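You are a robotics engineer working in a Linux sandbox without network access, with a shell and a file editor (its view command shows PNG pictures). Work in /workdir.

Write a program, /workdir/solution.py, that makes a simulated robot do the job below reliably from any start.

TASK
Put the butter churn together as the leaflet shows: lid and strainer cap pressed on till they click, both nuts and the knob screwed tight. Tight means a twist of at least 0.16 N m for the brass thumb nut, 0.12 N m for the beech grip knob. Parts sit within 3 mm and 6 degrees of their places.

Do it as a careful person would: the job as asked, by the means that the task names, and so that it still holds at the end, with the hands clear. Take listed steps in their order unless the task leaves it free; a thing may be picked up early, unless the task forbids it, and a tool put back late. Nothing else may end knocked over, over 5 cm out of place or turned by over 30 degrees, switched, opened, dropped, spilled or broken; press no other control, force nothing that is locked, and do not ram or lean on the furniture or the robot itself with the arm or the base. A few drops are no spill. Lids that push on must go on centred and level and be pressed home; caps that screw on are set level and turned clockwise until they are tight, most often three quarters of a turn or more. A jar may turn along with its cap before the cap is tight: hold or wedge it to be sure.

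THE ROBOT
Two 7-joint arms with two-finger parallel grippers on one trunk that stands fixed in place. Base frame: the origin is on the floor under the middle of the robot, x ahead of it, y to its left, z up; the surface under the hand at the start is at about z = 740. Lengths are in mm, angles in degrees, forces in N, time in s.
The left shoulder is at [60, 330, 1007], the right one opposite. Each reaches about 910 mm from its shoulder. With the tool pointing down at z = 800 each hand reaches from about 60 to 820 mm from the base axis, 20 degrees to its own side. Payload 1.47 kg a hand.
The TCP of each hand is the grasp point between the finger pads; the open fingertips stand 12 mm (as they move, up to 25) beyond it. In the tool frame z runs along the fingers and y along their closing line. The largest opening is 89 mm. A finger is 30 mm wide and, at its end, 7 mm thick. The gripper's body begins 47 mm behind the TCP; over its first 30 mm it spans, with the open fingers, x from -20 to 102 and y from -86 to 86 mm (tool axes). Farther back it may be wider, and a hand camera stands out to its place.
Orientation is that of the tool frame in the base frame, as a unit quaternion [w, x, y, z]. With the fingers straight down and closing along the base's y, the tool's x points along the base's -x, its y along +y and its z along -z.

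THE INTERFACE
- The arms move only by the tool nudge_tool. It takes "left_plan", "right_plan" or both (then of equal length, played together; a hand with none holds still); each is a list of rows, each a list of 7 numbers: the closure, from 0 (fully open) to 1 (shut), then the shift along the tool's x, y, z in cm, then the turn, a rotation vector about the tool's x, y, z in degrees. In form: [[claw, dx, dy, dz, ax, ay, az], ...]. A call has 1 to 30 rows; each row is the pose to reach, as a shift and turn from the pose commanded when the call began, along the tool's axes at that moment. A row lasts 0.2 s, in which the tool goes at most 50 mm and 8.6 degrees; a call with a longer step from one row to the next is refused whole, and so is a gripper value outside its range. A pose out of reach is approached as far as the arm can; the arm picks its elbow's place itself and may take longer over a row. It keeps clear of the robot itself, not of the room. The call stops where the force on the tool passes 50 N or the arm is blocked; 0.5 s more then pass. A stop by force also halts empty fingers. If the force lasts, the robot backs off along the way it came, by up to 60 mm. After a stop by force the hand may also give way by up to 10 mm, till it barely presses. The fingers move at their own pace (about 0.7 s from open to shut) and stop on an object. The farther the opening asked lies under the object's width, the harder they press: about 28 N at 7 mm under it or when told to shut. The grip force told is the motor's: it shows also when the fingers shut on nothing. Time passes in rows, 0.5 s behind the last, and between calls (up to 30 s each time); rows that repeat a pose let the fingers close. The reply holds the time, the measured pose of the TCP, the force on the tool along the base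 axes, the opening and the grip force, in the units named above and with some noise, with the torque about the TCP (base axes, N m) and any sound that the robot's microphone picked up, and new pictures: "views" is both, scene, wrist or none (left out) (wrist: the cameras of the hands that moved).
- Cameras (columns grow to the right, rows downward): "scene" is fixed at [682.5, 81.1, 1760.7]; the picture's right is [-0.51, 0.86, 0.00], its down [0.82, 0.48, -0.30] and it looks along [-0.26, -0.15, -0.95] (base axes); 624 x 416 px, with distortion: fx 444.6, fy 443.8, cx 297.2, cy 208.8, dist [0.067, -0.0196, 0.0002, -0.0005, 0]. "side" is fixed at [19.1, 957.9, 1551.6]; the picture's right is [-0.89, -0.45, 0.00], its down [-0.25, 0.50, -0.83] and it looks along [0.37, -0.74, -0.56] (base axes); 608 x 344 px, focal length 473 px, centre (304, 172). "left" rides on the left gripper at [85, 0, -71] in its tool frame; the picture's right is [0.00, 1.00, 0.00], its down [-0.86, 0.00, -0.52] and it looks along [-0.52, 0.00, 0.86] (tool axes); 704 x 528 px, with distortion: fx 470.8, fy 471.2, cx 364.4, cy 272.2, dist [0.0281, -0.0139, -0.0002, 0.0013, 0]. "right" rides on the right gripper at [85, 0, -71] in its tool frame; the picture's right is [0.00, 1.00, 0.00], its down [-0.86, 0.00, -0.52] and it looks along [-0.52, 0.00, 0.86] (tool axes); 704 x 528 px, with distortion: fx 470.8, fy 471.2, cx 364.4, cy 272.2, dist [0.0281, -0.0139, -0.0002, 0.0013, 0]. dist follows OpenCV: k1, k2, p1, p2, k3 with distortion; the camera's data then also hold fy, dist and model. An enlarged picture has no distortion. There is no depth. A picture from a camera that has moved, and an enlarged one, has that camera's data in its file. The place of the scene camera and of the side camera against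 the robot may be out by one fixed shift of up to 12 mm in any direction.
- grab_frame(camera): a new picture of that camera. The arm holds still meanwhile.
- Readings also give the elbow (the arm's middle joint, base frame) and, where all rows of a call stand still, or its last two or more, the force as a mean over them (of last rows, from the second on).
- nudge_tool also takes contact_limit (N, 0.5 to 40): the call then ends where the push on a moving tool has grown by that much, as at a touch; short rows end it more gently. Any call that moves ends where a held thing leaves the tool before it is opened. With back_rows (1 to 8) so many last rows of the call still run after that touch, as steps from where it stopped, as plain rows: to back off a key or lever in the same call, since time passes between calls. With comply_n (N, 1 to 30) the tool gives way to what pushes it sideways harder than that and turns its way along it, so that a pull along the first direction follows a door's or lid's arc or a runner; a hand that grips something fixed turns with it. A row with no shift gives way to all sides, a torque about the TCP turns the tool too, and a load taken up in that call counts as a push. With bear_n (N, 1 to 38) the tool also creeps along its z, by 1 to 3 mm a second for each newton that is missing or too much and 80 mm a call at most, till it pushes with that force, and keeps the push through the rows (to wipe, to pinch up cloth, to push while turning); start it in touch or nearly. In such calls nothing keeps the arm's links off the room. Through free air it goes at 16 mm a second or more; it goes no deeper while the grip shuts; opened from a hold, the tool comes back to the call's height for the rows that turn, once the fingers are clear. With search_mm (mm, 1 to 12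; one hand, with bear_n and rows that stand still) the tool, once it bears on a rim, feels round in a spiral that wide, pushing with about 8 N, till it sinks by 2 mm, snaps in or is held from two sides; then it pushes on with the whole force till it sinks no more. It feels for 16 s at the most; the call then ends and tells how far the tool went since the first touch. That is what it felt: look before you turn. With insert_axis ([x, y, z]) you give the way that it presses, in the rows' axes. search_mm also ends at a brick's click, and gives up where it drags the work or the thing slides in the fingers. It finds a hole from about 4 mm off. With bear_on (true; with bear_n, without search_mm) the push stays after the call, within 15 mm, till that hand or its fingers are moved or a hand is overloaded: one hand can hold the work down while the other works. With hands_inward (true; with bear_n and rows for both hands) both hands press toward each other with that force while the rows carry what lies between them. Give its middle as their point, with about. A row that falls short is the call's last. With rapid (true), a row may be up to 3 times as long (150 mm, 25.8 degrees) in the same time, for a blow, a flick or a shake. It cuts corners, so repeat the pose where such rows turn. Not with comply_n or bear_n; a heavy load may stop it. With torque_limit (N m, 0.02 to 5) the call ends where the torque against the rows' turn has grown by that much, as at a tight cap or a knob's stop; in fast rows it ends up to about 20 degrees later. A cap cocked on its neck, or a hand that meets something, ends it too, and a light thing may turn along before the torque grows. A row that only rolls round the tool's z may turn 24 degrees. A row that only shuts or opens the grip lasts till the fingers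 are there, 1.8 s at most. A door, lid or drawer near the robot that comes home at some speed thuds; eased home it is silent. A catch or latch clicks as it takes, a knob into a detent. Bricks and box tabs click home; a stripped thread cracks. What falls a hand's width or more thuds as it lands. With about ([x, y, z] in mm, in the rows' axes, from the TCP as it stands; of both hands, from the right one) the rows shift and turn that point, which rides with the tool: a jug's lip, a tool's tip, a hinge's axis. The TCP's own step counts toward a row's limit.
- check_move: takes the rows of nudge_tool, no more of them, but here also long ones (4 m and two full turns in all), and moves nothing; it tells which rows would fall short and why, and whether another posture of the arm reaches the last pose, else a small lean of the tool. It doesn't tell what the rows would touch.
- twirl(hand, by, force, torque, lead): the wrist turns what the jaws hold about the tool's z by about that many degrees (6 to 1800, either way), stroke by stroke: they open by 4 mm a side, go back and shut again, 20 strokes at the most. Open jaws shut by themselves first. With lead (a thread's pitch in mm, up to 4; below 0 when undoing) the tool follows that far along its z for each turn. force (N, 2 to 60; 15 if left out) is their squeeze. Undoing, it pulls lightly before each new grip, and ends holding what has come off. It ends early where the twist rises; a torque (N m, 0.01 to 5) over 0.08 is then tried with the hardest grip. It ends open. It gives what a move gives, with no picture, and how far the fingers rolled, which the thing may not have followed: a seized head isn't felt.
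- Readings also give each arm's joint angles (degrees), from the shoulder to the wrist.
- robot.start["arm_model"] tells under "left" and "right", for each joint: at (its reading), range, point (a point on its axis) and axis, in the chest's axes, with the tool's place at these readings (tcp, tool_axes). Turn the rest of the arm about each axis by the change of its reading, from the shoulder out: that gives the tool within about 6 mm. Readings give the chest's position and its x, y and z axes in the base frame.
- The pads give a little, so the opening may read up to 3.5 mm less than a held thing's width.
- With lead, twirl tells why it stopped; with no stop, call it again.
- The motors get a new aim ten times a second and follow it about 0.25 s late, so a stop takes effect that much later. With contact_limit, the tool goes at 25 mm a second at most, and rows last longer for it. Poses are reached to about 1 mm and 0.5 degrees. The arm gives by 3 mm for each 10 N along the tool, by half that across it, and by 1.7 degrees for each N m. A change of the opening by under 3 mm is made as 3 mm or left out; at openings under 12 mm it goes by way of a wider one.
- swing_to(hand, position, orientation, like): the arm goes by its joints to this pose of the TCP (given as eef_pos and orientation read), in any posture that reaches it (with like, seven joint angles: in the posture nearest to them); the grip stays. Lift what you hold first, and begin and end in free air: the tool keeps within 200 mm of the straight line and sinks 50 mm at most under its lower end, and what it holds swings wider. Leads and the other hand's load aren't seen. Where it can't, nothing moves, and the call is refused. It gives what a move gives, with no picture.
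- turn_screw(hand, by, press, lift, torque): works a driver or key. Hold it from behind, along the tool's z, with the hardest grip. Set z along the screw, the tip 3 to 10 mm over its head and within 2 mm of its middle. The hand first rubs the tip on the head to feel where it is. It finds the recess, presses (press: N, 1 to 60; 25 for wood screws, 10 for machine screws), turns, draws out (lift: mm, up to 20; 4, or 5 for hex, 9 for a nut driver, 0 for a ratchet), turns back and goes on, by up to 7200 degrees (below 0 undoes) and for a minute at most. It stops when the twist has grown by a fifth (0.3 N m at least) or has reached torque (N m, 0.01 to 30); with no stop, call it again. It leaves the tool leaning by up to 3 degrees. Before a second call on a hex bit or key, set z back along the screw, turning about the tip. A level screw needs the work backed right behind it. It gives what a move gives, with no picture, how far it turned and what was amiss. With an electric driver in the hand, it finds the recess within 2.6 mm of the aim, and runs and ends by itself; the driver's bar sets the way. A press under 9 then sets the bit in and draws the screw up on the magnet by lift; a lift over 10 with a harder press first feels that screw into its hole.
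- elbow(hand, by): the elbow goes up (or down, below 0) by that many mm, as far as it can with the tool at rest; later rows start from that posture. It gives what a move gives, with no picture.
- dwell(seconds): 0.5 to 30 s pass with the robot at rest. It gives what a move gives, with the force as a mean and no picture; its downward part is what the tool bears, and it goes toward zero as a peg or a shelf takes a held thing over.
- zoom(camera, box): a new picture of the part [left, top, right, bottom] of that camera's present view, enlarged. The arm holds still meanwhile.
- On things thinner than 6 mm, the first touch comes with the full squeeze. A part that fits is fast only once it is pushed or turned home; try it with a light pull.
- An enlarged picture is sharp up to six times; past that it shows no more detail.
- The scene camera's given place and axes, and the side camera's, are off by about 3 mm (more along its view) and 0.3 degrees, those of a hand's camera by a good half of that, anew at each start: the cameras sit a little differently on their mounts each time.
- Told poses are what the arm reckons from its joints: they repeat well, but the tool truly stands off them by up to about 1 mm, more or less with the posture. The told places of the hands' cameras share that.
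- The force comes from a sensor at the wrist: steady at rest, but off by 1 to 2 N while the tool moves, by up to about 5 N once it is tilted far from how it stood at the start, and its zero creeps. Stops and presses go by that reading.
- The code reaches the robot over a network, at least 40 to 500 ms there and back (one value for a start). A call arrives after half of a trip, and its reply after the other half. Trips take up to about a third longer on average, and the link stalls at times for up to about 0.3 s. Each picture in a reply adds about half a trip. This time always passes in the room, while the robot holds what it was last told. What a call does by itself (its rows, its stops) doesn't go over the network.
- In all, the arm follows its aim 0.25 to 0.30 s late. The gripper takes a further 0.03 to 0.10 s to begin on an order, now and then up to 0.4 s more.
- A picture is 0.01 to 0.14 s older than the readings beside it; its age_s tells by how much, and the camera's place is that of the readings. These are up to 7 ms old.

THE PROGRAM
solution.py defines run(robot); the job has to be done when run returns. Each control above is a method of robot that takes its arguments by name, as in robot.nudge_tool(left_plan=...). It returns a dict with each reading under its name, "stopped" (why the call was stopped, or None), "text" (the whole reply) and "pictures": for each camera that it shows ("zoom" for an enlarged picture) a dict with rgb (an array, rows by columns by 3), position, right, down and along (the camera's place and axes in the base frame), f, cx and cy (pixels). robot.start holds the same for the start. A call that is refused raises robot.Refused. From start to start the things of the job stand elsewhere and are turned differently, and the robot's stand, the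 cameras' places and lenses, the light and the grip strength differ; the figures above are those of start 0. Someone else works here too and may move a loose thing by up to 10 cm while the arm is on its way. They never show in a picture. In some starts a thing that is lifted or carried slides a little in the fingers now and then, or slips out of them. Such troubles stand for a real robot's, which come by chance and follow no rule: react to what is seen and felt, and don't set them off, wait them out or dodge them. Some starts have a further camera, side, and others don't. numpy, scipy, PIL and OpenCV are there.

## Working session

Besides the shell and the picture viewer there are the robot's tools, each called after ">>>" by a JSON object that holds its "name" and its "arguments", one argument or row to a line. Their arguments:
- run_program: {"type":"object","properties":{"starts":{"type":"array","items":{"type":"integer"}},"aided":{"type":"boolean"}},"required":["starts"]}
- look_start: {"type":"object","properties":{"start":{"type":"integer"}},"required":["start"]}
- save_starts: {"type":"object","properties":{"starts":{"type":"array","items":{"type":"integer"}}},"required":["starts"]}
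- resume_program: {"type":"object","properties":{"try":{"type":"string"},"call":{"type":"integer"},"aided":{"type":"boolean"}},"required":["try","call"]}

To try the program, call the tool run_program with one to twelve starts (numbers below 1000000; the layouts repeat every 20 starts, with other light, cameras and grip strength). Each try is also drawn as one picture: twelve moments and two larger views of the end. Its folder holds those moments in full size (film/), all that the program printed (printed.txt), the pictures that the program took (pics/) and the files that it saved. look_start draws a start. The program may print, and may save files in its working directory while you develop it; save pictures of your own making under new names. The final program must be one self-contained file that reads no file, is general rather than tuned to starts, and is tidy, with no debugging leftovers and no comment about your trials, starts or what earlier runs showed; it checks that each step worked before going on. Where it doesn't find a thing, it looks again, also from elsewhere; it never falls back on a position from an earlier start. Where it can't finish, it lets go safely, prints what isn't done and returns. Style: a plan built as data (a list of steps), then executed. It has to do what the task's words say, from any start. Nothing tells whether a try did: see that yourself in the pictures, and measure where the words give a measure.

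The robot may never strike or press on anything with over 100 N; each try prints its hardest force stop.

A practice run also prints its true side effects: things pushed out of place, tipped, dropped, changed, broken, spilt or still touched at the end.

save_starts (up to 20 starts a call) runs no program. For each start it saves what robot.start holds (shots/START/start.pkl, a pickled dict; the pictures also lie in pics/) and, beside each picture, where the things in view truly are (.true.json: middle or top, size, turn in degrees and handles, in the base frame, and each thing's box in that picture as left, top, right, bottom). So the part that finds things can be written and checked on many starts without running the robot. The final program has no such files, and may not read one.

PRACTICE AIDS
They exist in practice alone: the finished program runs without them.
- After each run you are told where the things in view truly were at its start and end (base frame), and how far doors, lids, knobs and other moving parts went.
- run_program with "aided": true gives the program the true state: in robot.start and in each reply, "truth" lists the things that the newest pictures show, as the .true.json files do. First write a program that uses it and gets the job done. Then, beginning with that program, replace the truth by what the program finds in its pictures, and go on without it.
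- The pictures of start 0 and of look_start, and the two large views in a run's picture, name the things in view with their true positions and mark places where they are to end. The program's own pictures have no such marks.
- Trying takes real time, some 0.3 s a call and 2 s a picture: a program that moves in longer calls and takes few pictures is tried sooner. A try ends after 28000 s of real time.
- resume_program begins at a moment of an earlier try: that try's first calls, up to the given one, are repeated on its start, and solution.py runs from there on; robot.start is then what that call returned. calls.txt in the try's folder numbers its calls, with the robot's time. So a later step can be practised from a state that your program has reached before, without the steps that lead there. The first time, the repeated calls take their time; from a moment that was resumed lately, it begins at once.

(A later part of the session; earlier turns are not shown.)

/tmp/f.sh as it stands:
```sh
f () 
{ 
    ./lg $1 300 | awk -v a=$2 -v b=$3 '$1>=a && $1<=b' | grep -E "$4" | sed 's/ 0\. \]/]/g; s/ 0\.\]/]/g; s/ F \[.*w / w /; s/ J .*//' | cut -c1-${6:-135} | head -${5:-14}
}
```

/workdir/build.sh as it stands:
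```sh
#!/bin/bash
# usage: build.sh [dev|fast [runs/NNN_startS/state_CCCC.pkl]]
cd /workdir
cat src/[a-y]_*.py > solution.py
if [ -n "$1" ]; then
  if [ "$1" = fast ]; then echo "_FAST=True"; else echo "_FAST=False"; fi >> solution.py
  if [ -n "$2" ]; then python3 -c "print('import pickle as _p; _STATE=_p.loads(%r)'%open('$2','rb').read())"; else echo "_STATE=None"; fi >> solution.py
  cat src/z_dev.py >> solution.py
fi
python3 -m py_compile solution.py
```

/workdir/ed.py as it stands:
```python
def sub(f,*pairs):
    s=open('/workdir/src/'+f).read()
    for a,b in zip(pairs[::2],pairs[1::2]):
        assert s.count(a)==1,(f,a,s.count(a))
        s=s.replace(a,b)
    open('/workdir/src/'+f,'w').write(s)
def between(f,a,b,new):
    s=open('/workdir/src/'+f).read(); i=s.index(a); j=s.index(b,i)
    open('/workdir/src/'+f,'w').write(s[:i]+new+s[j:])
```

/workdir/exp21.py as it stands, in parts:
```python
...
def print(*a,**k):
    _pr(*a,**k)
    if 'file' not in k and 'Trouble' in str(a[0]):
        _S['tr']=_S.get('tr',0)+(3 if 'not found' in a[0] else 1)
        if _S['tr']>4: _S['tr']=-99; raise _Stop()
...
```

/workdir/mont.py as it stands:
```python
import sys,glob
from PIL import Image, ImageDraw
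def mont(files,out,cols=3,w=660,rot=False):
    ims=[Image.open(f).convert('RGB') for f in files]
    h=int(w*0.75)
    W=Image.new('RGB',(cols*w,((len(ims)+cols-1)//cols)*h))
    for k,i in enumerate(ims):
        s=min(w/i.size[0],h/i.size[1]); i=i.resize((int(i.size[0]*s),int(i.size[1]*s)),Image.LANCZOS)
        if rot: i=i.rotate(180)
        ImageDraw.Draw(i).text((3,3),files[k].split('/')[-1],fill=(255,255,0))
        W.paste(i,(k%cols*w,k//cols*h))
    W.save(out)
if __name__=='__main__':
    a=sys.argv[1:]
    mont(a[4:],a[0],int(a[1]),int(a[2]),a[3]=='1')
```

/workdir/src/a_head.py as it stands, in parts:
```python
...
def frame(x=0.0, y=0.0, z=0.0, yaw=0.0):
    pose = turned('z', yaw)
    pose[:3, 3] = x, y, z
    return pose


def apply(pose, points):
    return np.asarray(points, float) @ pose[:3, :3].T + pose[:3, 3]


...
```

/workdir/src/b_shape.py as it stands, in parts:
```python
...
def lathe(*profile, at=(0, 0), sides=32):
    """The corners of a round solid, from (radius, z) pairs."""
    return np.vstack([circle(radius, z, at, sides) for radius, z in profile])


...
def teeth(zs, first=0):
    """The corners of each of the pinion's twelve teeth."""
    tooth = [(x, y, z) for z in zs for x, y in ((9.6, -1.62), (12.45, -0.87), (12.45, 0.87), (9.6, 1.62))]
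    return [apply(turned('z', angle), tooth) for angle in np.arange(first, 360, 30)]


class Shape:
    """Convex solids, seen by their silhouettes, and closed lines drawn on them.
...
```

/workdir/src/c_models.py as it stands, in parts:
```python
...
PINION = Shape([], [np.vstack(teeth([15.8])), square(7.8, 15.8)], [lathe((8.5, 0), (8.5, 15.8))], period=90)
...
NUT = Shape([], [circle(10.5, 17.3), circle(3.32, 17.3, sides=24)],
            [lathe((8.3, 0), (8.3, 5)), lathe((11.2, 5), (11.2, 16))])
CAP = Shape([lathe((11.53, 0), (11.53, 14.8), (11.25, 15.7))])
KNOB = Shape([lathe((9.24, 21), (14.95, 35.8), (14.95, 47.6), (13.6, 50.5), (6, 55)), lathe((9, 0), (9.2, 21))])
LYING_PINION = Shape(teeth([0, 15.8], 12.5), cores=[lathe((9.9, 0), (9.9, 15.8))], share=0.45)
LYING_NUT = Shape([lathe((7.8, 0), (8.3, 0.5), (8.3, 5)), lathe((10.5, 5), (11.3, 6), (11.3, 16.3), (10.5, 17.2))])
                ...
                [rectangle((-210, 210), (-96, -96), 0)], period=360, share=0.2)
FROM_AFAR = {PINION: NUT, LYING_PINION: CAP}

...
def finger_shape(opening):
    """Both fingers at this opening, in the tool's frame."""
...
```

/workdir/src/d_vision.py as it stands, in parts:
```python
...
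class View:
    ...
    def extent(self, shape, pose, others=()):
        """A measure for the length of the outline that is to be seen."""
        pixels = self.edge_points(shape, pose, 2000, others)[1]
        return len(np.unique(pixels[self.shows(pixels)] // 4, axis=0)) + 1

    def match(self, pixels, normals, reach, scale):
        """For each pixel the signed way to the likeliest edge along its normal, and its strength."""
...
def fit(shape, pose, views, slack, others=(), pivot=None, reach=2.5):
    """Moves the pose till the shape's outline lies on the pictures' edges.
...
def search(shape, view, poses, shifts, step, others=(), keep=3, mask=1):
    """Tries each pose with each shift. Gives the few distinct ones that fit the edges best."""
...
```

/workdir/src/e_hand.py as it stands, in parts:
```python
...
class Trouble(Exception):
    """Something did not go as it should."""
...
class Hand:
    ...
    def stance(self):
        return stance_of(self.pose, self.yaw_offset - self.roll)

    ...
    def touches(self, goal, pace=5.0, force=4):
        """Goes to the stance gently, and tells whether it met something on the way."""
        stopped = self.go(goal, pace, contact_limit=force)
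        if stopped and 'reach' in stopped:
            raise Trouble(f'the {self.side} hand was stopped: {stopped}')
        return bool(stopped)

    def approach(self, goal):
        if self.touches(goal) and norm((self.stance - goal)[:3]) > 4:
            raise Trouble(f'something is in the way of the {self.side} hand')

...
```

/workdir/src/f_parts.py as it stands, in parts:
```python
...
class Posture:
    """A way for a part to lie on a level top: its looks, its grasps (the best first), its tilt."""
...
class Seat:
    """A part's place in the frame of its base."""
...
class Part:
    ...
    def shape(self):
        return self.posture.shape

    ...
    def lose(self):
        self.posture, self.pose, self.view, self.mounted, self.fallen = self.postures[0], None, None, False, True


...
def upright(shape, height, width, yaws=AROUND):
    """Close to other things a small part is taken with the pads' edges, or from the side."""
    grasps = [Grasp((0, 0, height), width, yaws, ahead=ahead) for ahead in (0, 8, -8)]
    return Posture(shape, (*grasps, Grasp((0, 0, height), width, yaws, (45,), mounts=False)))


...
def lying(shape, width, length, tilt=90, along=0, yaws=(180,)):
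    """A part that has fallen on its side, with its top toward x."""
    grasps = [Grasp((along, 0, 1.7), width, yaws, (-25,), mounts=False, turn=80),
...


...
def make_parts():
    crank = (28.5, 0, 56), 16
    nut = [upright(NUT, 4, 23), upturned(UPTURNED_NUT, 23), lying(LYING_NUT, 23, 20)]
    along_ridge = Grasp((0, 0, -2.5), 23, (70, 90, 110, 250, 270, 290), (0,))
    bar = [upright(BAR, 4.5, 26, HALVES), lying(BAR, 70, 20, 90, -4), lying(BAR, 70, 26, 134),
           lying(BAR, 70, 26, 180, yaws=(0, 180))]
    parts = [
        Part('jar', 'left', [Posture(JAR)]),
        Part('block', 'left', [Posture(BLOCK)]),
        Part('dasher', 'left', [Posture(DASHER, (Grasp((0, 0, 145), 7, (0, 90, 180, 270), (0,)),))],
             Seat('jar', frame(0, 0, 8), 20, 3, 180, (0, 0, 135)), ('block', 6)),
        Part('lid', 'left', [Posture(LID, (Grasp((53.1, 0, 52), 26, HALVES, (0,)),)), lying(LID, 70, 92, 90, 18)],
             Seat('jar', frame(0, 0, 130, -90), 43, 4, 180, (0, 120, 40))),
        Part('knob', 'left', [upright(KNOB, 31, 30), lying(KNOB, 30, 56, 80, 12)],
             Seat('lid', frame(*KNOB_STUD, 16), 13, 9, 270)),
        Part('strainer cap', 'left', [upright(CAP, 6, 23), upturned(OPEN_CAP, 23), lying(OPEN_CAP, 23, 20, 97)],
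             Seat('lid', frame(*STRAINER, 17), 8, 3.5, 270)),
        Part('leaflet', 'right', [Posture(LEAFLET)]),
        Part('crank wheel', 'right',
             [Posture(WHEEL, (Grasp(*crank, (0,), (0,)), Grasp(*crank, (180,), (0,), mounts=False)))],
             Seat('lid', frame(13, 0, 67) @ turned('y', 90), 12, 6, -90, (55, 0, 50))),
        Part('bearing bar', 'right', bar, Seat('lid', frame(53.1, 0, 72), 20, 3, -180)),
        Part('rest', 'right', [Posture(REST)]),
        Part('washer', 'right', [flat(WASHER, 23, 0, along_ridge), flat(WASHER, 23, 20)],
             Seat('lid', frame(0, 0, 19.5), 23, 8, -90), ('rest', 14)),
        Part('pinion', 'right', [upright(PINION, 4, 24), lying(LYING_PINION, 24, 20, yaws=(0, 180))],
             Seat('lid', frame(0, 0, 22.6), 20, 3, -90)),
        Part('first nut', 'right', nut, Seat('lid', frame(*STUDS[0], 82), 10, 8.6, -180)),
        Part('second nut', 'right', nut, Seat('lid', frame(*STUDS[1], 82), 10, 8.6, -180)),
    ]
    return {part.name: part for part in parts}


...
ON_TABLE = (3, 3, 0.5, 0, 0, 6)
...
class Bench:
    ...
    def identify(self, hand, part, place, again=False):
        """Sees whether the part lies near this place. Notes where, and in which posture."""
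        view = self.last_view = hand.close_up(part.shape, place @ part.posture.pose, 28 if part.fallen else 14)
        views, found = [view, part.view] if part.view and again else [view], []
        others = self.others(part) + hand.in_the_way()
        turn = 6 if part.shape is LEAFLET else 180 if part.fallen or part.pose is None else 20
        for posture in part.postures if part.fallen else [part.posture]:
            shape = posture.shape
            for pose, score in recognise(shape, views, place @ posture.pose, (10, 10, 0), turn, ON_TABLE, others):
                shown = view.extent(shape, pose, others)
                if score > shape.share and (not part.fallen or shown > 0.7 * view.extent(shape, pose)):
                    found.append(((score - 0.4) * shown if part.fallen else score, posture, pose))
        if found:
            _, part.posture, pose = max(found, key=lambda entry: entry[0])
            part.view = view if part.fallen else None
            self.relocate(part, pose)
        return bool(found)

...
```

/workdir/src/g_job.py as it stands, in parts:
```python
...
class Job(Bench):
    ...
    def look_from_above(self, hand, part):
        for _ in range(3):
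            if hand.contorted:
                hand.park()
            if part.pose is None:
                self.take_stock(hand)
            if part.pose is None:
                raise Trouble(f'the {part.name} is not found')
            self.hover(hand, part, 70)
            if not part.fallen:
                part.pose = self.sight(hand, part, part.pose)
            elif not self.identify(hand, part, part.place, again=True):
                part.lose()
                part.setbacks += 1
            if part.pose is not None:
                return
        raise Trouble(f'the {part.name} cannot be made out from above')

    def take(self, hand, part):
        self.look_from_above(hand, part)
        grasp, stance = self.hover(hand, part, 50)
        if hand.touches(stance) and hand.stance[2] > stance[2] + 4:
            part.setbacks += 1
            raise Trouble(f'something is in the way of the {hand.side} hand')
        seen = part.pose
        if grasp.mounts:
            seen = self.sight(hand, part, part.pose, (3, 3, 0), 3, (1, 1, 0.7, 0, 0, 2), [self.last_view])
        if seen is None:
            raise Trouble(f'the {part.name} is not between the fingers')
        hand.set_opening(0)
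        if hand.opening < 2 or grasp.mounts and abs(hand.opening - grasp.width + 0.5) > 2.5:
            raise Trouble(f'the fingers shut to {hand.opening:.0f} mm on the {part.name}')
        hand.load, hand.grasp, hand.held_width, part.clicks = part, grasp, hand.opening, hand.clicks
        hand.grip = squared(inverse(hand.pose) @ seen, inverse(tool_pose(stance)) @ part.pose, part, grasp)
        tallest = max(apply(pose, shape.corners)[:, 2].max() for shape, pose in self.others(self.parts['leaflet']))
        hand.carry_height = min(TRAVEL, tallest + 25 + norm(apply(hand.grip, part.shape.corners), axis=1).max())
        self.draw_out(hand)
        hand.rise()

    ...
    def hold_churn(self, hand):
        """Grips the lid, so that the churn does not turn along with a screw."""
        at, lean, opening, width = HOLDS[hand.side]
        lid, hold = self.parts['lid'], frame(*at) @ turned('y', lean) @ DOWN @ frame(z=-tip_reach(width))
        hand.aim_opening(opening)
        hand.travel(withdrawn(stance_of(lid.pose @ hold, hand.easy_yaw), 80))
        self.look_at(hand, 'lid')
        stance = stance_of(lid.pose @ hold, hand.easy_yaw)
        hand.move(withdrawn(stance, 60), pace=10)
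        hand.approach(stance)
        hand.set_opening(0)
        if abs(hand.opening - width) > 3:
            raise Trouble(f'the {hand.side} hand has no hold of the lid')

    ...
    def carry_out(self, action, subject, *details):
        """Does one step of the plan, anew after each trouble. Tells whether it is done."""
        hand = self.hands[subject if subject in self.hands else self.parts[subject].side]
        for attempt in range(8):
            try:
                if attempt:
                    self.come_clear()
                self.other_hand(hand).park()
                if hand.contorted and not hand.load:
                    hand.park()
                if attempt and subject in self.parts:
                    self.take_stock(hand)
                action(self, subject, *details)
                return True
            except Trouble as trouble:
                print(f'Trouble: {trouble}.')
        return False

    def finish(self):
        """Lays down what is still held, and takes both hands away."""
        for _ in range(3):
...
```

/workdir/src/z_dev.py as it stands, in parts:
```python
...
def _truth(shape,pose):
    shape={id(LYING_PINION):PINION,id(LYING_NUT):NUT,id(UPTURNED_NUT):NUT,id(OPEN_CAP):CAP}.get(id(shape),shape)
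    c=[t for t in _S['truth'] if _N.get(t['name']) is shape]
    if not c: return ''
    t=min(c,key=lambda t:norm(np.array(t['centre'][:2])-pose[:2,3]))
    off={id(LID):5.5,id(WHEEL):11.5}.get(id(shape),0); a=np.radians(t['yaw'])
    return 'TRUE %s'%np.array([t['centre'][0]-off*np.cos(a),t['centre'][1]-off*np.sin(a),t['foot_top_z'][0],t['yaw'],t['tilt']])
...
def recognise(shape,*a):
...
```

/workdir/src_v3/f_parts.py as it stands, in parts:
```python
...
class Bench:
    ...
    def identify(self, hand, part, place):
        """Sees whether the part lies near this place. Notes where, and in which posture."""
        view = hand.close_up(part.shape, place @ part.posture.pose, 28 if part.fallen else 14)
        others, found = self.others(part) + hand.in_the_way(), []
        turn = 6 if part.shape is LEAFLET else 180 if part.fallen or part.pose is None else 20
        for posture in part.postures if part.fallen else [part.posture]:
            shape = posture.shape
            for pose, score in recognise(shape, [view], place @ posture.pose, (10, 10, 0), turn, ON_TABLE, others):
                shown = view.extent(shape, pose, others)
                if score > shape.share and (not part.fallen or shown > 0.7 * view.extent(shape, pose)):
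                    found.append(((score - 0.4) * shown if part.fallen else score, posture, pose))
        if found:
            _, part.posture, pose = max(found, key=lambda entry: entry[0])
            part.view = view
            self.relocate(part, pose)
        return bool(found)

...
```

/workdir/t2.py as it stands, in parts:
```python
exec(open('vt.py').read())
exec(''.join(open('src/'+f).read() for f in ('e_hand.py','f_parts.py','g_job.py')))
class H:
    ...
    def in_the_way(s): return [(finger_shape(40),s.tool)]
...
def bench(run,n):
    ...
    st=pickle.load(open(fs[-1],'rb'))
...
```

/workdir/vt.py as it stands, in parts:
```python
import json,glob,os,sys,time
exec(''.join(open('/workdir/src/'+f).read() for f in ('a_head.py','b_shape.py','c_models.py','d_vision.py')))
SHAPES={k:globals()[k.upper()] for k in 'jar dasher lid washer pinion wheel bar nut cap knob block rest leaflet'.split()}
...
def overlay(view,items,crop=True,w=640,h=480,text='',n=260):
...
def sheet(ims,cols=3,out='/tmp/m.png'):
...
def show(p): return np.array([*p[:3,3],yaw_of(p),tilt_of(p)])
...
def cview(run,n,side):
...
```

```bash
cd /workdir; source /tmp/f.sh; f 044_start13 790 1000 "INJECT|PRINT|found|choose|SHORT|took|STEP|free_spot|GIVEUP" 30 190; echo; f 044_start12 500 1000 "cap|PRINT" 30 170
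```

```text
 792 1777 choose strainer cap tilt 0 [18.0] [338. 230.2 771.2 149.6]
 796 1785 took strainer cap w 22.8 drawn [0. 0.]
 802 1797 INJECT strainer cap lean 39.8890575628791 low 1002 [339.1 230. 1033.5 149.7 -0.1] TRUE [89. 48. 140. -173. 180.]
 802 1797 PRINT Trouble: the strainer cap slipped out of the fingers.
 811 1814 found lid 0.79 [480.7 7.7 870.7 -72.5] TRUE [481.4 7.3 870. -73.]
 812 1814 found block 0.75 [431.2 175.3 739.9 29.8] TRUE [431. 174. 740. -60.]
 813 1814 found knob 0.83 [497.9 352.9 740.3 -1.8] TRUE [498. 351. 740. -92.]
 846 1891 found strainer cap 0.25 0.26 0.75 [300.3 259.3 753.3 0.2 97. ] TRUE [89. 48. 140. -173. 180.]
 846 1891 STEP put_on ('strainer cap',)
 846 1891 choose strainer cap tilt 97 [18.0] [282.1 259.2 770.2 0.2 -25. ]
 848 1904 SHORT left goal [282.1 259.2 834.8 0.2 -25. ] at [281.3 258.5 882.9 0.2 -24.7]
 849 1906 PRINT Trouble: the left hand was stopped: the pose is out of reach.
 859 1921 found lid 0.79 [481.1 7.5 870.5 -72.5] TRUE [481.4 7.3 870. -73.]
 860 1921 found block 0.75 [431.7 175. 739.7 29.8] TRUE [431. 174. 740. -60.]
 861 1921 found knob 0.82 [498.2 352.5 740.4 -2.3] TRUE [498. 351. 740. -92.]
 893 2002 found strainer cap 0.24 0.24 0.72 [300.6 263.1 753.3 0.4 97. ] TRUE [89. 48. 140. -173. 180.]
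 893 2002 STEP put_on ('strainer cap',)
 893 2002 choose strainer cap tilt 97 [18.0] [282.3 263. 770.2 0.4 -25. ]
 895 2010 SHORT left goal [282.3 263. 834.8 0.4 -25. ] at [283.6 261.9 883.8 0.3 -24.8]
 896 2011 PRINT Trouble: the left hand was stopped: the pose is out of reach.
 906 2026 found lid 0.81 [481.1 7.7 870.3 -72.5] TRUE [481.4 7.3 870. -73.]
 907 2026 found block 0.76 [431.8 175.4 739.5 29.8] TRUE [431. 174. 740. -60.]
 908 2026 found knob 0.83 [498.2 352.9 740.4 -2.3] TRUE [498. 351. 740. -92.]
 940 2106 found strainer cap 0.25 0.25 0.71 [300.5 258.8 753.3 0.2 97. ] TRUE [89. 48. 140. -173. 180.]
 940 2106 STEP put_on ('strainer cap',)
 940 2106 choose strainer cap tilt 97 [18.0] [282.2 258.7 770.2 0.2 -25. ]
 942 2114 SHORT left goal [282.2 258.7 834.8 0.2 -25. ] at [282.2 258. 883.1 0.4 -24.6]
 943 2116 PRINT Trouble: the left hand was stopped: the pose is out of reach.
 953 2131 found lid 0.82 [481.2 7.4 870.1 -72.6] TRUE [481.4 7.3 870. -73.]
 954 2131 found block 0.76 [431.8 175.2 739.3 29.8] TRUE [431. 174. 740. -60.]

 531 935 STEP put_on ('strainer cap',)
 531 935 choose strainer cap tilt 0 [18.0] [526.2 318.9 771.2 151.]
 534 939 sight strainer cap 0.99 [524.7 319.7 740.4 0.5] TRUE [525. 320. 740. -69.]
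 534 939 choose strainer cap tilt 0 [18.0] [524.7 319.7 771.4 150.5]
 537 943 sight strainer cap 0.95 [524.8 319.6 740.6 0.6] TRUE [525. 320. 740. -69.]
 538 945 took strainer cap w 22.8 drawn [0. 0.]
 544 955 INJECT strainer cap lean 20.160011983110255 low 1003 [526.2 319. 1034. 150.4 0.2] TRUE [351. 368. 740. -141. 180.]
 544 955 PRINT Trouble: the strainer cap slipped out of the fingers.
 556 968 MISS strainer cap 0.17 [457.5 0.3 898.3 -91.5] TRUE [351. 368. 740. -141. 180.]
 557 968 found strainer cap 0.97 0.91 0.42 [351.3 366.7 756. -179.6 180. ] TRUE [351. 368. 740. -141. 180.]
 557 968 STEP put_on ('strainer cap',)
 557 968 choose strainer cap tilt 180 [18.0] [354.8 366.8 770.2 180.4 -20. ]
 561 987 found strainer cap 0.82 0.66 0.52 [351.2 367.2 741.7 1.4] TRUE [351. 368. 740. -141. 180.]
 561 987 choose strainer cap tilt 0 [18.0] [351.2 367.2 772.7 151.4]
 567 1000 sight strainer cap 0.73 [350. 367.1 741.3 2.1] TRUE [351. 368. 740. -141. 180.]
 568 1002 took strainer cap w 22.8 drawn [0. 0.]
 573 1012 grip strainer cap 0.95 d [-0.2 0.1 0.1] [-0. -0.1 -0. ] at [-0.5 0. 26. ] w 22.8 F 27.5 [458.1 0.2 939.5 133.7 0.2] TRUE [458. 1. 938. -9. 180.]
 578 1019 grip strainer cap 0.99 d [-0.3 0.1 0.1] [-0. -0.1 -0. ] at [-0.5 0. 26. ] w 22.8 F 27.7 [457. 1. 896.5 133.7 0.4] TRUE [457. 2. 895. -9. 180.]
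 578 1019 miss ('strainer cap', ([0.1, -0.7, 8.9]))
 582 1024 grip strainer cap 0.99 d [-0.3 0.1 0.1] [-0. -0.1 -0. ] at [-0.5 0. 26. ] w 22.8 F 27.9 [457. 3.4 896.4 133.7 0.1] TRUE [457. 4. 895. -9. 180.]
 582 1024 miss ('strainer cap', ([0. , 1.8, 8.8]))
 586 1028 grip strainer cap 0.99 d [-0.3 0.1 0.1] [-0. -0.1 -0. ] at [-0.5 0. 26. ] w 22.8 F 28.1 [456.9 -0. 896.5 133.4 0.2] TRUE [457. 0. 895. -9. 180.]
 586 1028 miss ('strainer cap', ([-0.1, -1.7, 8.9]))
 590 1033 grip strainer cap 0.99 d [-0.3 0.1 0.1] [-0. -0.1 -0. ] at [-0.5 0. 26. ] w 22.8 F 27.4 [458.6 2.2 896.6 133.9 0.3] TRUE [459. 2. 895. -8. 179.]
 590 1033 miss ('strainer cap', ([1.7, 0.6, 9. ]))
 594 1038 grip strainer cap 0.99 d [-0.2 0.1] [-0. -0.1 -0. ] at [-0.5 0. 26. ] w 22.8 F 27.7 [455.6 0.6 896.6 133.4 0.5] TRUE [456. 1. 895. -9. 180.]
 594 1038 miss ('strainer cap', ([-1.3, -1. , 9. ]))
 598 1043 grip strainer cap 0.98 d [-0.3 0.1 0.1] [-0. -0.1 -0. ] at [-0.5 0. 26. ] w 22.8 F 28.2 [455.9 1.8 896.5 133.9 0.2] TRUE [456. 2. 895. -8. 179.]
 598 1043 miss ('strainer cap', ([-1.1, 0.1, 8.9]))
 602 1047 grip strainer cap 0.99 d [-0.2 0.1 0.1] [-0. -0.1 -0. ] at [-0.5 0. 26. ] w 22.8 F 28.2 [458.4 0.8 896.6 133.9 0.5] TRUE [459. 1. 895. -8. 180.]
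```

```bash
cd /workdir; cat pk.py | head -30; python3 pk.py 044_start13 846; python3 pk.py 044_start12 557 561; ls runs/044_start13; tail -5 runs/044_start13/printed.txt
```

```text
import sys,glob,re
# pk.py RUN call call ... -> picture files of these calls
def pic(run,n):
    d=glob.glob('/workdir/runs/%s*'%run)[0]
    calls=[l.split() for l in open(d+'/calls.txt')]
    k=sum(1 for c in calls if c[0].isdigit() and int(c[0])<=n and c[3] in('zoom','grab_frame'))
    fs=[f for f in sorted(glob.glob(d+'/pics/*.png'),key=lambda f:int(f.split('/')[-1].split('_')[0])) if not f.split('/')[-1].startswith('000')]
    return fs[k-1]
if __name__=='__main__':
    a=sys.argv[1:]; run=None
    for x in a:
        if '_' in x: run=x
        else: print(pic(run,int(x)))
/workdir/runs/044_start13/pics/913_zoom.png
/workdir/runs/044_start12/pics/613_zoom.png
/workdir/runs/044_start12/pics/617_zoom.png
calls.txt
film
film.png
log.txt
pics
printed.txt
solution.py
state_0006.pkl
state_0025.pkl
state_0039.pkl
state_0062.pkl
state_0087.pkl
state_0113.pkl
state_0146.pkl
state_0169.pkl
state_0202.pkl
state_0285.pkl
state_0313.pkl
state_0339.pkl
state_0410.pkl
state_0463.pkl
state_0553.pkl
state_0685.pkl
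state_0789.pkl
state_0846.pkl
state_0893.pkl
state_0940.pkl
state_0987.pkl
state_1000.pkl
state_1028.pkl
Trouble: the left hand was stopped: the pose is out of reach.
Trouble: the left hand was stopped: the pose is out of reach.
Trouble: the left hand was stopped: the pose is out of reach.
Trouble: the knob slipped out of the fingers.
The churn is put together.
```

```bash
cd /workdir; python3 mont.py /tmp/m.png 3 480 0 runs/044_start13/pics/913_zoom.png runs/044_start12/pics/613_zoom.png runs/044_start12/pics/617_zoom.png
```

```text
(no output)
```

View /tmp/m.png

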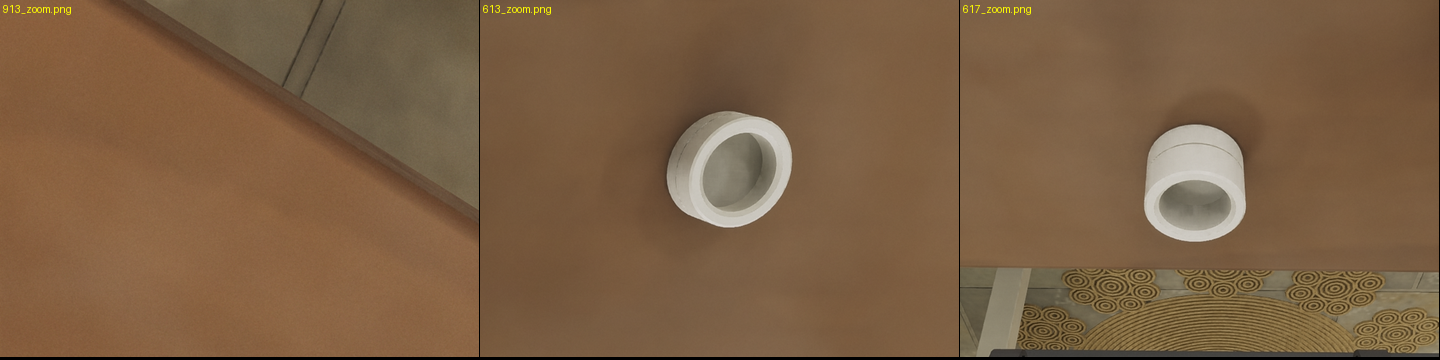

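```bash
cd /workdir; source /tmp/f.sh; f 044_start8 190 650 "(found|none) +pinion" 40 150 | awk '$0~/ \[35[0-9]|\[36[0-9]/' | head -14
cat > /tmp/t8.py <<'E'
__name__='x'; exec(open('t2.py').read())
import re
L=[l for l in open('runs/044_start8/log.txt') if re.search(r'(found|none) +pinion',l)]
cases=[]
for l in L:
    c=int(l.split()[0]); p=[float(x) for x in re.search(r'\[([^\]]*)\]',l).group(1).split()]
    if 190<c<650 and math.dist(p[:2],(359,-148))<12: cases.append(('044_start8',c,(359,-148),0))
cases=cases[:6]+[('043_start10',251,(432,-117),163),('043_start10',255,(432,-117),163),('043_start10',300,(426,-111),154),('043_start10',352,(433,-111),156),('043_start12',205,(424,-44),54),('043_start8',196,(436,-72),0),('043_start8',200,(436,-72),0)]
for run,c,xy,yaw in cases:
    v,tool=cview(run,c,'right'); out=[]
    for ph in np.arange(0,30,3.75):
        sh=Shape(teeth([0,15.8],ph),cores=[lathe((9.9,0),(9.9,15.8))])
        P=Posture(sh,(),90); fits=recognise(sh,[v],frame(*xy,740,yaw)@P.pose,(5,5,0),180 if 'start8' in run else 20,ON_TABLE,[(finger_shape(50),tool)])
        out.append(max(f[1] for f in fits))
    up=max(f[1] for f in recognise(PINION,[v],frame(*xy,740),(10,10,0),180,ON_TABLE,[]))
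    print(run,c,np.array(out),'upright %.2f'%up)
E
time python3 /tmp/t8.py
```

```text
 196 332 found pinion 0.20 0.48 [350.7 -149.6 752.3 23.8 90. ] TRUE [359. -148. 740. -68. 90.]
 199 354 none pinion 0.20 0.34 [357.9 -146.4 740. 23.8] 
 212 363 none pinion 0.23 0.40 [360.8 -147.8 740. -148.9] 
 232 401 none pinion 0.23 0.34 [358.7 -150.3 740. -59.4] 
 236 401 none pinion 0.19 0.36 [357.7 -145.2 740. 0.1] 
 242 417 found pinion 0.26 0.58 [366. -145.4 752.4 -157.6 90. ] TRUE [359. -148. 740. -68. 90.]
 245 434 none pinion 0.22 0.33 [358.7 -148.4 740. -157.6] 
 295 478 none pinion 0.29 0.39 [359. -150.1 740. -60.7] 
 298 478 none pinion 0.24 0.39 [357.1 -145.4 740.] 
 306 501 found pinion 0.23 0.58 [366.2 -145.5 752.3 -157.8 90. ] TRUE [359. -148. 740. -68. 90.]
 309 519 none pinion 0.26 0.35 [358.9 -148.5 740. -157.8] 
 333 536 none pinion 0.29 0.39 [359.5 -149.6 740. -61.5] 
 335 536 found pinion 0.26 0.46 [365. -142.8 752.3 -157.9 90. ] TRUE [359. -148. 740. -68. 90.]
044_start8 196 [0.75 0.69 0.56 0.51 0.53 0.5  0.57 0.7 ] upright 0.22
044_start8 199 [0.78 0.64 0.47 0.37 0.31 0.38 0.47 0.64] upright 0.47
044_start8 212 [0.73 0.58 0.46 0.38 0.34 0.43 0.47 0.59] upright 0.24
044_start8 232 [0.49 0.52 0.53 0.38 0.33 0.38 0.55 0.54] upright 0.19
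044_start8 236 [0.34 0.52 0.54 0.36 0.32 0.38 0.54 0.53] upright 0.19
044_start8 242 [0.71 0.61 0.61 0.61 0.55 0.6  0.6  0.61] upright 0.26
043_start10 251 [0.53 0.59 0.54 0.72 0.63 0.56 0.49 0.46] upright 0.23
043_start10 255 [0.28 0.35 0.47 0.63 0.56 0.45 0.38 0.28] upright 0.42
043_start10 300 [0.3  0.37 0.49 0.68 0.56 0.45 0.33 0.29] upright 0.50
043_start10 352 [0.26 0.32 0.38 0.51 0.72 0.52 0.4  0.3 ] upright 0.49
043_start12 205 [0.52 0.68 0.77 0.55 0.55 0.45 0.42 0.43] upright 0.19
043_start8 196 [0.25 0.27 0.21 0.23 0.31 0.29 0.28 0.23] upright 0.83
043_start8 200 [0.33 0.37 0.35 0.27 0.31 0.25 0.19 0.37] upright 0.86
real	0m13.034s
user	0m24.608s
sys	0m0.196s
```

```bash
cd /workdir; cp -r src src_v4; cat > /tmp/e1.py <<'E'
from ed import *
sub('c_models.py',
"LYING_PINION = Shape(teeth([0, 15.8], 12.5), cores=[lathe((9.9, 0), (9.9, 15.8))], share=0.45)",
"LYING_PINIONS = [Shape(teeth([0, 15.8], first), cores=[lathe((9.9, 0), (9.9, 15.8))]) for first in (0, 7.5, 15, 22.5)]",
"FROM_AFAR = {PINION: NUT, LYING_PINION: CAP}",
"FROM_AFAR = {PINION: NUT, **dict.fromkeys(LYING_PINIONS, CAP)}")
sub('f_parts.py',
"""        Part('pinion', 'right', [upright(PINION, 4, 24), lying(LYING_PINION, 24, 20, yaws=(0, 180))],
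             Seat('lid', frame(0, 0, 22.6), 20, 3, -90)),""",
"""        Part('pinion', 'right', pinion, Seat('lid', frame(0, 0, 22.6), 20, 3, -90)),""",
"""    along_ridge =""",
"""    pinion = [upright(PINION, 4, 24), *[lying(shape, 24, 20, yaws=(0, 180)) for shape in LYING_PINIONS]]
    along_ridge =""",
"""        views, found = [view, part.view] if part.view and again else [view], []
        others = self.others(part) + hand.in_the_way()
""",
"""        others, found = self.others(part) + hand.in_the_way(), []
""",
"""recognise(shape, views, place @ posture.pose, (10, 10, 0), turn, ON_TABLE, others):
""",
"""recognise(shape, [view], place @ posture.pose, (10, 10, 0), turn, ON_TABLE, others):
                if again and part.view:
                    pivot = frame(*apply(pose, shape.middle))
                    score = (score + fit(shape, pose, [part.view], (1, 1, 0.5, 0, 0, 3), others, pivot, 1.5)[1]) / 2
""")
sub('z_dev.py',"id(LYING_PINION):PINION,","**{id(s):PINION for s in LYING_PINIONS},")
E
python3 /tmp/e1.py; ./build.sh dev; cat > /tmp/t9.py <<'E'
__name__='x'; exec(open('t2.py').read())
import re
# replay all 'again' identifications of run 044/043 with the new scoring
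class HH(H):
    def close_up(s,*a): return s.v
for run in ['044_start8','044_start9','044_start10','044_start12','044_start13']:
    L=[l for l in open(f'runs/{run}/log.txt')]
    last=None; inj=set()
    for i,l in enumerate(L):
        m=re.search(r'INJECT (.*) lean',l)
        if m: inj.add(m.group(1))
        m=re.match(r'\s*(\d+)\s+\d+\s+(found|none) +([a-z ]+?) ([\d. ]+) \[([^\]]*)\](.*)',l)
        if not m: continue
        c,name=int(m.group(1)),m.group(3); p=[float(x) for x in m.group(5).split()]
        if name not in inj: continue
        prev=[x for x in L[max(0,i-4):i] if ' choose '+name in x]
        if prev and last and last[1]==name and name not in('lid','dasher','crank wheel'):
            b=bench(run,c); part=b.parts[name]; part.lose()
            v0,t0=cview(run,last[0],part.side); h=HH(t0,part.side); h.v=v0
            ok0=b.identify(h,part,frame(*last[2][:2],740 if last[2][2]<765 else last[2][2]))
            t0_=part.posture.tilt
            v1,t1=cview(run,c,part.side); h=HH(t1,part.side); h.v=v1
            ok=ok0 and b.identify(h,part,part.place,again=True)
            print(run,c,name,'old',m.group(2),p[4],'| new',ok0,t0_,ok,part.posture.tilt,'|',re.sub(' +',' ',last[3])[:50])
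        if m.group(2)=='found': last=(c,name,p,m.group(6))
E
time python3 /tmp/t9.py
```

```text
044_start8 143 washer old found 0.0 | new True 0 True 0 |  TRUE [ 540. -374. 740. -33. 0.]
044_start8 199 pinion old none 0.0 | new True 90 True 90 |  TRUE [ 359. -148. 740. -68. 90.]
044_start8 245 pinion old none 0.0 | new True 90 False 90 |  TRUE [ 359. -148. 740. -68. 90.]
044_start8 309 pinion old none 0.0 | new True 90 False 90 |  TRUE [ 359. -148. 740. -68. 90.]
044_start8 342 pinion old none 0.0 | new True 90 True 90 |  TRUE [ 359. -148. 740. -68. 90.]
044_start8 358 pinion old none 0.0 | new True 90 False 90 |  TRUE [ 359. -148. 740. -68. 90.]
044_start8 412 pinion old none 0.0 | new True 90 True 90 |  TRUE [ 359. -148. 740. -68. 90.]
044_start8 432 pinion old none 0.0 | new True 90 True 90 |  TRUE [ 359. -148. 740. -68. 90.]
044_start8 479 pinion old none 0.0 | new True 90 False 90 |  TRUE [ 359. -148. 740. -68. 90.]
044_start8 543 pinion old none 0.0 | new True 90 False 90 |  TRUE [ 359. -148. 740. -68. 90.]
044_start8 575 pinion old none 0.0 | new True 90 True 90 |  TRUE [ 359. -148. 740. -68. 90.]
044_start8 591 pinion old none 0.0 | new True 90 False 90 |  TRUE [ 359. -148. 740. -68. 90.]
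044_start8 646 pinion old none 0.0 | new True 90 True 90 |  TRUE [ 359. -148. 740. -68. 90.]
044_start8 716 bearing bar old found 0.0 | new True 0 True 0 |  TRUE [ 515. -126. 740. -7. 0.]
044_start8 769 first nut old found 90.0 | new True 90 True 90 |  TRUE [ 488. -353. 737. -60. 90.]
044_start8 785 first nut old found 0.0 | new True 90 False 90 |  TRUE [ 488. -353. 737. -60. 90.]
044_start8 864 strainer cap old found 180.0 | new True 180 True 180 |  TRUE [481. 266. 740. 60. 180.]
044_start8 880 strainer cap old found 180.0 | new True 180 False 180 |  TRUE [481. 266. 740. 60. 180.]
044_start8 899 strainer cap old found 97.0 | new True 180 False 180 |  TRUE [500. 321. 740. 88. 180.]
044_start8 917 strainer cap old found 0.0 | new True 97 True 97 |  TRUE [ 475. 374. 736. -130. 97.]
044_start8 978 knob old found 80.0 | new False 0 False 0 |  TRUE [560. 479. 729. 139. 80.]
044_start8 994 knob old found 0.0 | new False 0 False 0 |  TRUE [560. 479. 729. 139. 80.]
044_start9 143 washer old found 0.0 | new True 0 True 0 |  TRUE [ 658. -342. 740. -76. 0.]
044_start9 204 pinion old found 0.0 | new True 0 True 0 |  TRUE [415. -49. 740. -82. 0.]
044_start9 290 bearing bar old found 0.0 | new True 0 True 0 |  TRUE [ 522. -158. 740. 37. 0.]
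044_start9 343 first nut old found 90.0 | new True 90 True 90 |  TRUE [ 507. -328. 738. -126. 90.]
044_start9 361 first nut old found 0.0 | new True 90 True 0 |  TRUE [ 507. -328. 738. -126. 90.]
044_start9 437 strainer cap old found 180.0 | new True 180 False 180 |  TRUE [ 374. 304. 740. -137. 180.]
044_start9 455 strainer cap old found 97.0 | new True 180 False 180 |  TRUE [ 374. 304. 740. -137. 180.]
044_start9 472 strainer cap old found 0.0 | new True 97 True 0 |  TRUE [ 380. 363. 739. -156. 97.]
044_start9 546 knob old none 0.0 | new False 0 False 0 |  TRUE [549. 293. 729. -69. 80.]
044_start9 558 knob old none 0.0 | new False 0 False 0 |  TRUE [549. 293. 729. -69. 80.]
044_start9 591 knob old none 0.0 | new False 0 False 0 |  TRUE [549. 293. 729. -69. 80.]
044_start9 616 knob old found 80.0 | new False 0 False 0 |  TRUE [549. 293. 729. -69. 80.]
044_start9 632 knob old found 0.0 | new False 0 False 0 |  TRUE [549. 293. 729. -69. 80.]
044_start10 146 washer old found 0.0 | new True 0 True 0 |  TRUE [ 633. -205. 740. 9. 180.]
044_start10 552 bearing bar old found 180.0 | new True 180 True 180 |  TRUE [ 366. -214. 740. 14. 180.]
044_start10 570 bearing bar old found 90.0 | new True 180 True 180 |  TRUE [ 366. -214. 740. 14. 180.]
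044_start10 586 bearing bar old found 0.0 | new True 90 True 0 |  TRUE [ 380. -200. 740. 90. 90.]
044_start10 640 first nut old found 0.0 | new True 0 True 0 |  TRUE [ 486. -270. 740. -79. 0.]
044_start10 717 strainer cap old found 97.0 | new True 97 True 97 |  TRUE [ 522. 355. 736. -117. 97.]
044_start10 733 strainer cap old found 97.0 | new True 97 False 97 |  TRUE [ 522. 355. 736. -117. 97.]
044_start10 750 strainer cap old found 0.0 | new True 97 True 97 |  TRUE [525. 380. 734. -7. 97.]
044_start10 822 knob old found 80.0 | new False 0 False 0 |  TRUE [515. 317. 729. -10. 80.]
044_start10 841 knob old found 0.0 | new False 0 False 0 |  TRUE [515. 317. 729. -10. 80.]
044_start12 150 washer old none 0.0 | new False 0 False 0 |  TRUE [ 567. -325. 746. 82. 180.]
044_start12 168 washer old found 0.0 | new False 0 False 0 |  TRUE [ 567. -325. 746. 82. 180.]
044_start12 240 pinion old found 90.0 | new True 90 True 90 |  TRUE [ 527. -132. 736. -106. 90.]
044_start12 257 pinion old found 90.0 | new True 90 False 90 |  TRUE [ 527. -132. 736. -106. 90.]
044_start12 276 pinion old found 0.0 | new True 90 False 90 |  TRUE [ 505. -202. 735. 149. 90.]
044_start12 354 bearing bar old found 0.0 | new True 0 True 0 |  TRUE [ 352. -247. 740. -11. 0.]
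044_start12 380 bearing bar old found 0.0 | new True 0 True 0 |  TRUE [ 442. -254. 740. -139. 0.]
044_start12 432 first nut old found 180.0 | new True 180 False 180 |  TRUE [ 450. -355. 740. -51. 180.]
044_start12 454 first nut old found 180.0 | new True 180 True 180 |  TRUE [ 554. -410. 740. 25. 180.]
044_start12 470 first nut old none 0.0 | new True 180 False 180 |  TRUE [ 554. -410. 740. 25. 180.]
044_start12 483 first nut old found 0.0 | new True 0 True 0 |  TRUE [ 479. -404. 740. -73. 0.]
044_start12 561 strainer cap old found 0.0 | new True 180 True 180 |  TRUE [ 351. 368. 740. -141. 180.]
044_start12 658 strainer cap old found 180.0 | new True 180 True 0 |  TRUE [ 351. 368. 740. -141. 180.]
044_start12 678 strainer cap old found 97.0 | new True 180 True 0 |  TRUE [381. 360. 740. 160. 180.]
044_start12 694 strainer cap old found 0.0 | new True 97 True 0 |  TRUE [388. 385. 735. -18. 97.]
044_start13 149 washer old found 0.0 | new True 0 True 0 |  TRUE [ 568. -307. 754. -75. 0.]
044_start13 207 pinion old found 90.0 | new True 90 True 90 |  TRUE [390. -19. 735. 126. 90.]
044_start13 228 pinion old found 90.0 | new True 90 False 90 |  TRUE [390. -19. 735. 126. 90.]
044_start13 245 pinion old none 0.0 | new True 90 False 90 |  TRUE [ 460. -299. 735. 28. 90.]
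044_start13 261 pinion old found 0.0 | new True 0 True 0 |  TRUE [ 409. -300. 740. -132. 0.]
044_start13 345 bearing bar old found 134.0 | new True 0 True 0 |  TRUE [ 372. -332. 740. -110. 0.]
044_start13 367 bearing bar old found 90.0 | new True 0 True 0 |  TRUE [ 372. -332. 740. -110. 0.]
044_start13 390 bearing bar old found 0.0 | new True 90 True 0 |  TRUE [ 380. -324. 740. -90. 90.]
044_start13 467 first nut old none 0.0 | new True 90 True 90 |  TRUE [ 481. -208. 740. -59. 0.]
044_start13 514 first nut old found 0.0 | new True 0 True 0 |  TRUE [ 481. -208. 740. -59. 0.]
044_start13 530 first nut old found 0.0 | new True 0 False 0 |  TRUE [ 481. -208. 740. -59. 0.]
044_start13 1034 knob old found 80.0 | new False 0 False 0 |  TRUE [ 500. 342. 729. -130. 80.]
044_start13 1052 knob old found 0.0 | new False 0 False 0 |  TRUE [ 500. 342. 729. -130. 80.]
real	3m37.703s
user	6m51.063s
sys	0m0.675s
```

```bash
cd /workdir; cat > /tmp/t10.py <<'E'
__name__='x'; exec(open('t2.py').read())
run='044_start8'; ims=[]
for c0,c in [(242,245),(335,358),(196,199)][:2]:
    b=bench(run,c); part=b.parts['pinion']; part.lose()
    v0,t0=cview(run,c0,'right'); v1,t1=cview(run,c,'right')
    for v,t in ((v0,t0),(v1,t1)):
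        others=b.others(part)+[(finger_shape(54),t)]; best=(0,)
        for P in part.postures:
            for pose,s in recognise(P.shape,[v],frame(359,-148,740)@P.pose,(10,10,0),180,ON_TABLE,others):
                if s>best[0]: best=(s,P,pose)
        s,P,pose=best
        print(c,round(s,2),part.postures.index(P),show(pose),apply(pose,P.shape.middle),v.extent(P.shape,pose,others)/v.extent(P.shape,pose),[round(fit(P.shape,pose,[w],(1,1,.5,0,0,3),others,frame(*apply(pose,P.shape.middle)),1.5)[1],2) for w in (v0,v1)])
        ims.append(overlay(v,[(P.shape,pose,others)],w=400,h=300))
sheet(ims,4)
E
python3 /tmp/t10.py
```

```text
245 0.71 1 [ 365.71 -144.76  752.48 -157.61   90.  ] [ 358.4  -147.77  752.48] 1.0 [0.71, 0.75]
245 0.77 1 [ 353.23 -151.32  752.4    23.13   90.  ] [ 360.5  -148.22  752.4 ] 1.0 [0.07, 0.77]
358 0.58 2 [ 365.58 -144.45  752.47 -157.18   90.  ] [ 358.3  -147.51  752.47] 1.0 [0.58, 0.38]
358 0.77 1 [ 367.12 -145.05  752.44 -156.77   90.  ] [ 359.86 -148.17  752.44] 1.0 [0.34, 0.77]
```

View /tmp/m.png

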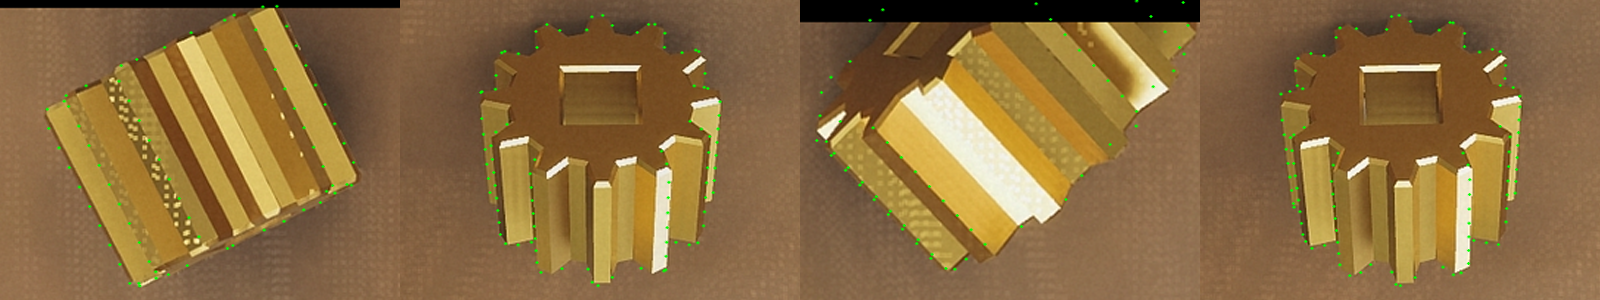

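```bash
cd /workdir; cat > /tmp/e2.py <<'E'
from ed import *
sub('f_parts.py',
"""                if again and part.view:
                    pivot = frame(*apply(pose, shape.middle))
                    score = (score + fit(shape, pose, [part.view], (1, 1, 0.5, 0, 0, 3), others, pivot, 1.5)[1]) / 2
""",
"""                if again and part.view and score > shape.share:
                    earlier = recognise(shape, [part.view], pose, (3, 3, 0), 0, ON_TABLE, others)
                    score = (score + max(share for _, share in earlier)) / 2
""")
sub('g_job.py',
"""            elif not self.identify(hand, part, part.place, again=True):
                part.lose()
                part.setbacks += 1
""","""            elif not self.identify(hand, part, part.place, again=True):
                part.lose()
                part.setbacks += 1
""",
"""        if hand.touches(stance) and hand.stance[2] > stance[2] + 4:
            part.setbacks += 1
            raise Trouble(f'something is in the way of the {hand.side} hand')
""","""        hand.approach(stance)
""",
"""                print(f'Trouble: {trouble}.')
        return False
""","""                print(f'Trouble: {trouble}.')
                if subject in self.parts and 'slipped' not in str(trouble):
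                    self.parts[subject].setbacks += 1
        return False
""")
E
grep -n "def approach" -A3 src/e_hand.py; cat > /tmp/t11.py <<'E'
__name__='x'; exec(open('t2.py').read())
class HH(H):
    def close_up(s,*a): return s.v
for run,c0,c,name,xy,z in [('044_start8',242,245,'pinion',(359,-148),740),('044_start8',335,358,'pinion',(359,-148),740),('044_start12',557,561,'strainer cap',(351,367),740),
   ('044_start9',None,546,'knob',(549,293),740)]:
    b=bench(run,c); part=b.parts[name]; part.lose(); t=time.time()
    if c0:
        v0,t0=cview(run,c0,part.side); h=HH(t0,part.side); h.v=v0; ok0=b.identify(h,part,frame(*xy,z)); t0_=part.posture.tilt
    v1,t1=cview(run,c,part.side); h=HH(t1,part.side); h.v=v1
    ok=b.identify(h,part,part.place if c0 else frame(*xy,z),again=True)
    print(run,c,name,ok0,t0_,ok,part.posture.tilt,ok and show(part.place),round(time.time()-t,1))
E
source /tmp/f.sh; f 044_start9 520 620 "INJECT|PRINT|found +knob|choose|none +knob.* \[5[3-6]" 24 150
```

```text
154:    def approach(self, goal):
155-        if self.touches(goal) and norm((self.stance - goal)[:3]) > 4:
156-            raise Trouble(f'something is in the way of the {self.side} hand')
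157-
 520 1089 choose knob tilt 0 [18.0] [586.7 319.8 796.2 151.9]
 530 1108 INJECT knob lean 19.824359677885123 low 887 [585.8 320.5 942.6 152.4 -0.2] TRUE [549. 293. 729. -69. 80.]
 530 1108 PRINT Trouble: the knob slipped out of the fingers.
 543 1125 found knob 0.16 0.82 [564.8 311.3 748.7 -136. 80. ] TRUE [549. 293. 729. -69. 80.]
 543 1125 choose knob tilt 80 [8.4] [529.2 276.9 769.8 44. -25. ]
 546 1140 none knob 0.10 0.48 [545.3 292.5 739.9 -136.] 
 555 1153 found knob 0.25 0.81 [570.2 311. 748.8 -135.9 80. ] TRUE [549. 293. 729. -69. 80.]
 555 1153 choose knob tilt 80 [9.1] [534.7 276.6 769.9 44.1 -25. ]
 558 1167 none knob 0.12 0.48 [550.8 292.2 739.9 -135.9] 
 574 1178 found knob 0.21 0.79 [567.4 308.9 749.1 -136. 80. ] TRUE [549. 293. 729. -69. 80.]
 588 1211 choose knob tilt 80 [18.0] [531.8 274.5 770.2 44. -25. ]
 591 1218 none knob 0.11 0.47 [547.9 290.1 740.2 -136.] 
 591 1218 PRINT Trouble: the knob cannot be made out from above.
 609 1234 found knob 0.12 0.81 [564.9 310.5 748.7 -135.9 80. ] TRUE [549. 293. 729. -69. 80.]
 613 1252 choose knob tilt 80 [18.0] [529.4 276.1 769.8 44.1 -25. ]
 616 1259 found knob 0.09 0.63 [566.9 310.9 748.3 -135.9 80. ] TRUE [549. 293. 729. -69. 80.]
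 616 1259 choose knob tilt 80 [18.0] [531.3 276.5 769.3 44.1 -25. ]
```

```bash
cd /workdir; cat > /tmp/e2.py <<'E'
from ed import *
sub('f_parts.py',
"""                if again and part.view:
                    pivot = frame(*apply(pose, shape.middle))
                    score = (score + fit(shape, pose, [part.view], (1, 1, 0.5, 0, 0, 3), others, pivot, 1.5)[1]) / 2
""",
"""                if again and part.view and score > shape.share:
                    earlier = recognise(shape, [part.view], pose, (6, 6, 0), 0, ON_TABLE, others)
                    score = (score + max(share for _, share in earlier)) / 2
""")
sub('g_job.py',
"""            part.setbacks += 1
            raise Trouble(f'something is in the way of the {hand.side} hand')
""","""            raise Trouble(f'something is in the way of the {hand.side} hand')
""",
"""                print(f'Trouble: {trouble}.')
        return False
""","""                print(f'Trouble: {trouble}.')
                if subject in self.parts:
                    self.parts[subject].setbacks += 1
        return False
""")
E
python3 /tmp/e2.py; sed -i "s/('044_start9',None,546/('044_start9',543,546/" /tmp/t11.py; python3 /tmp/t11.py; ./build.sh dev
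```

```text
044_start8 245 pinion True 90 False 90 False 3.9
044_start8 358 pinion True 90 True 90 [ 359.87 -148.17  740.   -156.78    0.  ] 3.6
044_start12 561 strainer cap True 180 True 180 [350.59 367.19 740.79   0.24   0.  ] 4.1
044_start9 546 knob True 80 True 80 [ 547.47  292.01  739.37 -135.91    0.  ] 2.1
```

```bash
cd /workdir; python3 - <<'E'
from ed import *
sub('f_parts.py',"(6, 6, 0), 0, ON_TABLE, others)","(6, 6, 0), 0, ON_TABLE, self.others(part))")
E
python3 /tmp/t11.py; ./build.sh dev; awk 'length>120' src/[a-y]*.py
```

```text
044_start8 245 pinion True 90 True 90 [ 360.52 -148.2   740.   -156.87    0.  ] 4.7
044_start8 358 pinion True 90 True 90 [ 359.87 -148.17  740.   -156.78    0.  ] 4.2
044_start12 561 strainer cap True 180 True 180 [350.59 367.19 740.79   0.24   0.  ] 4.8
044_start9 546 knob True 80 True 80 [ 547.47  292.01  739.37 -135.91    0.  ] 2.4
```

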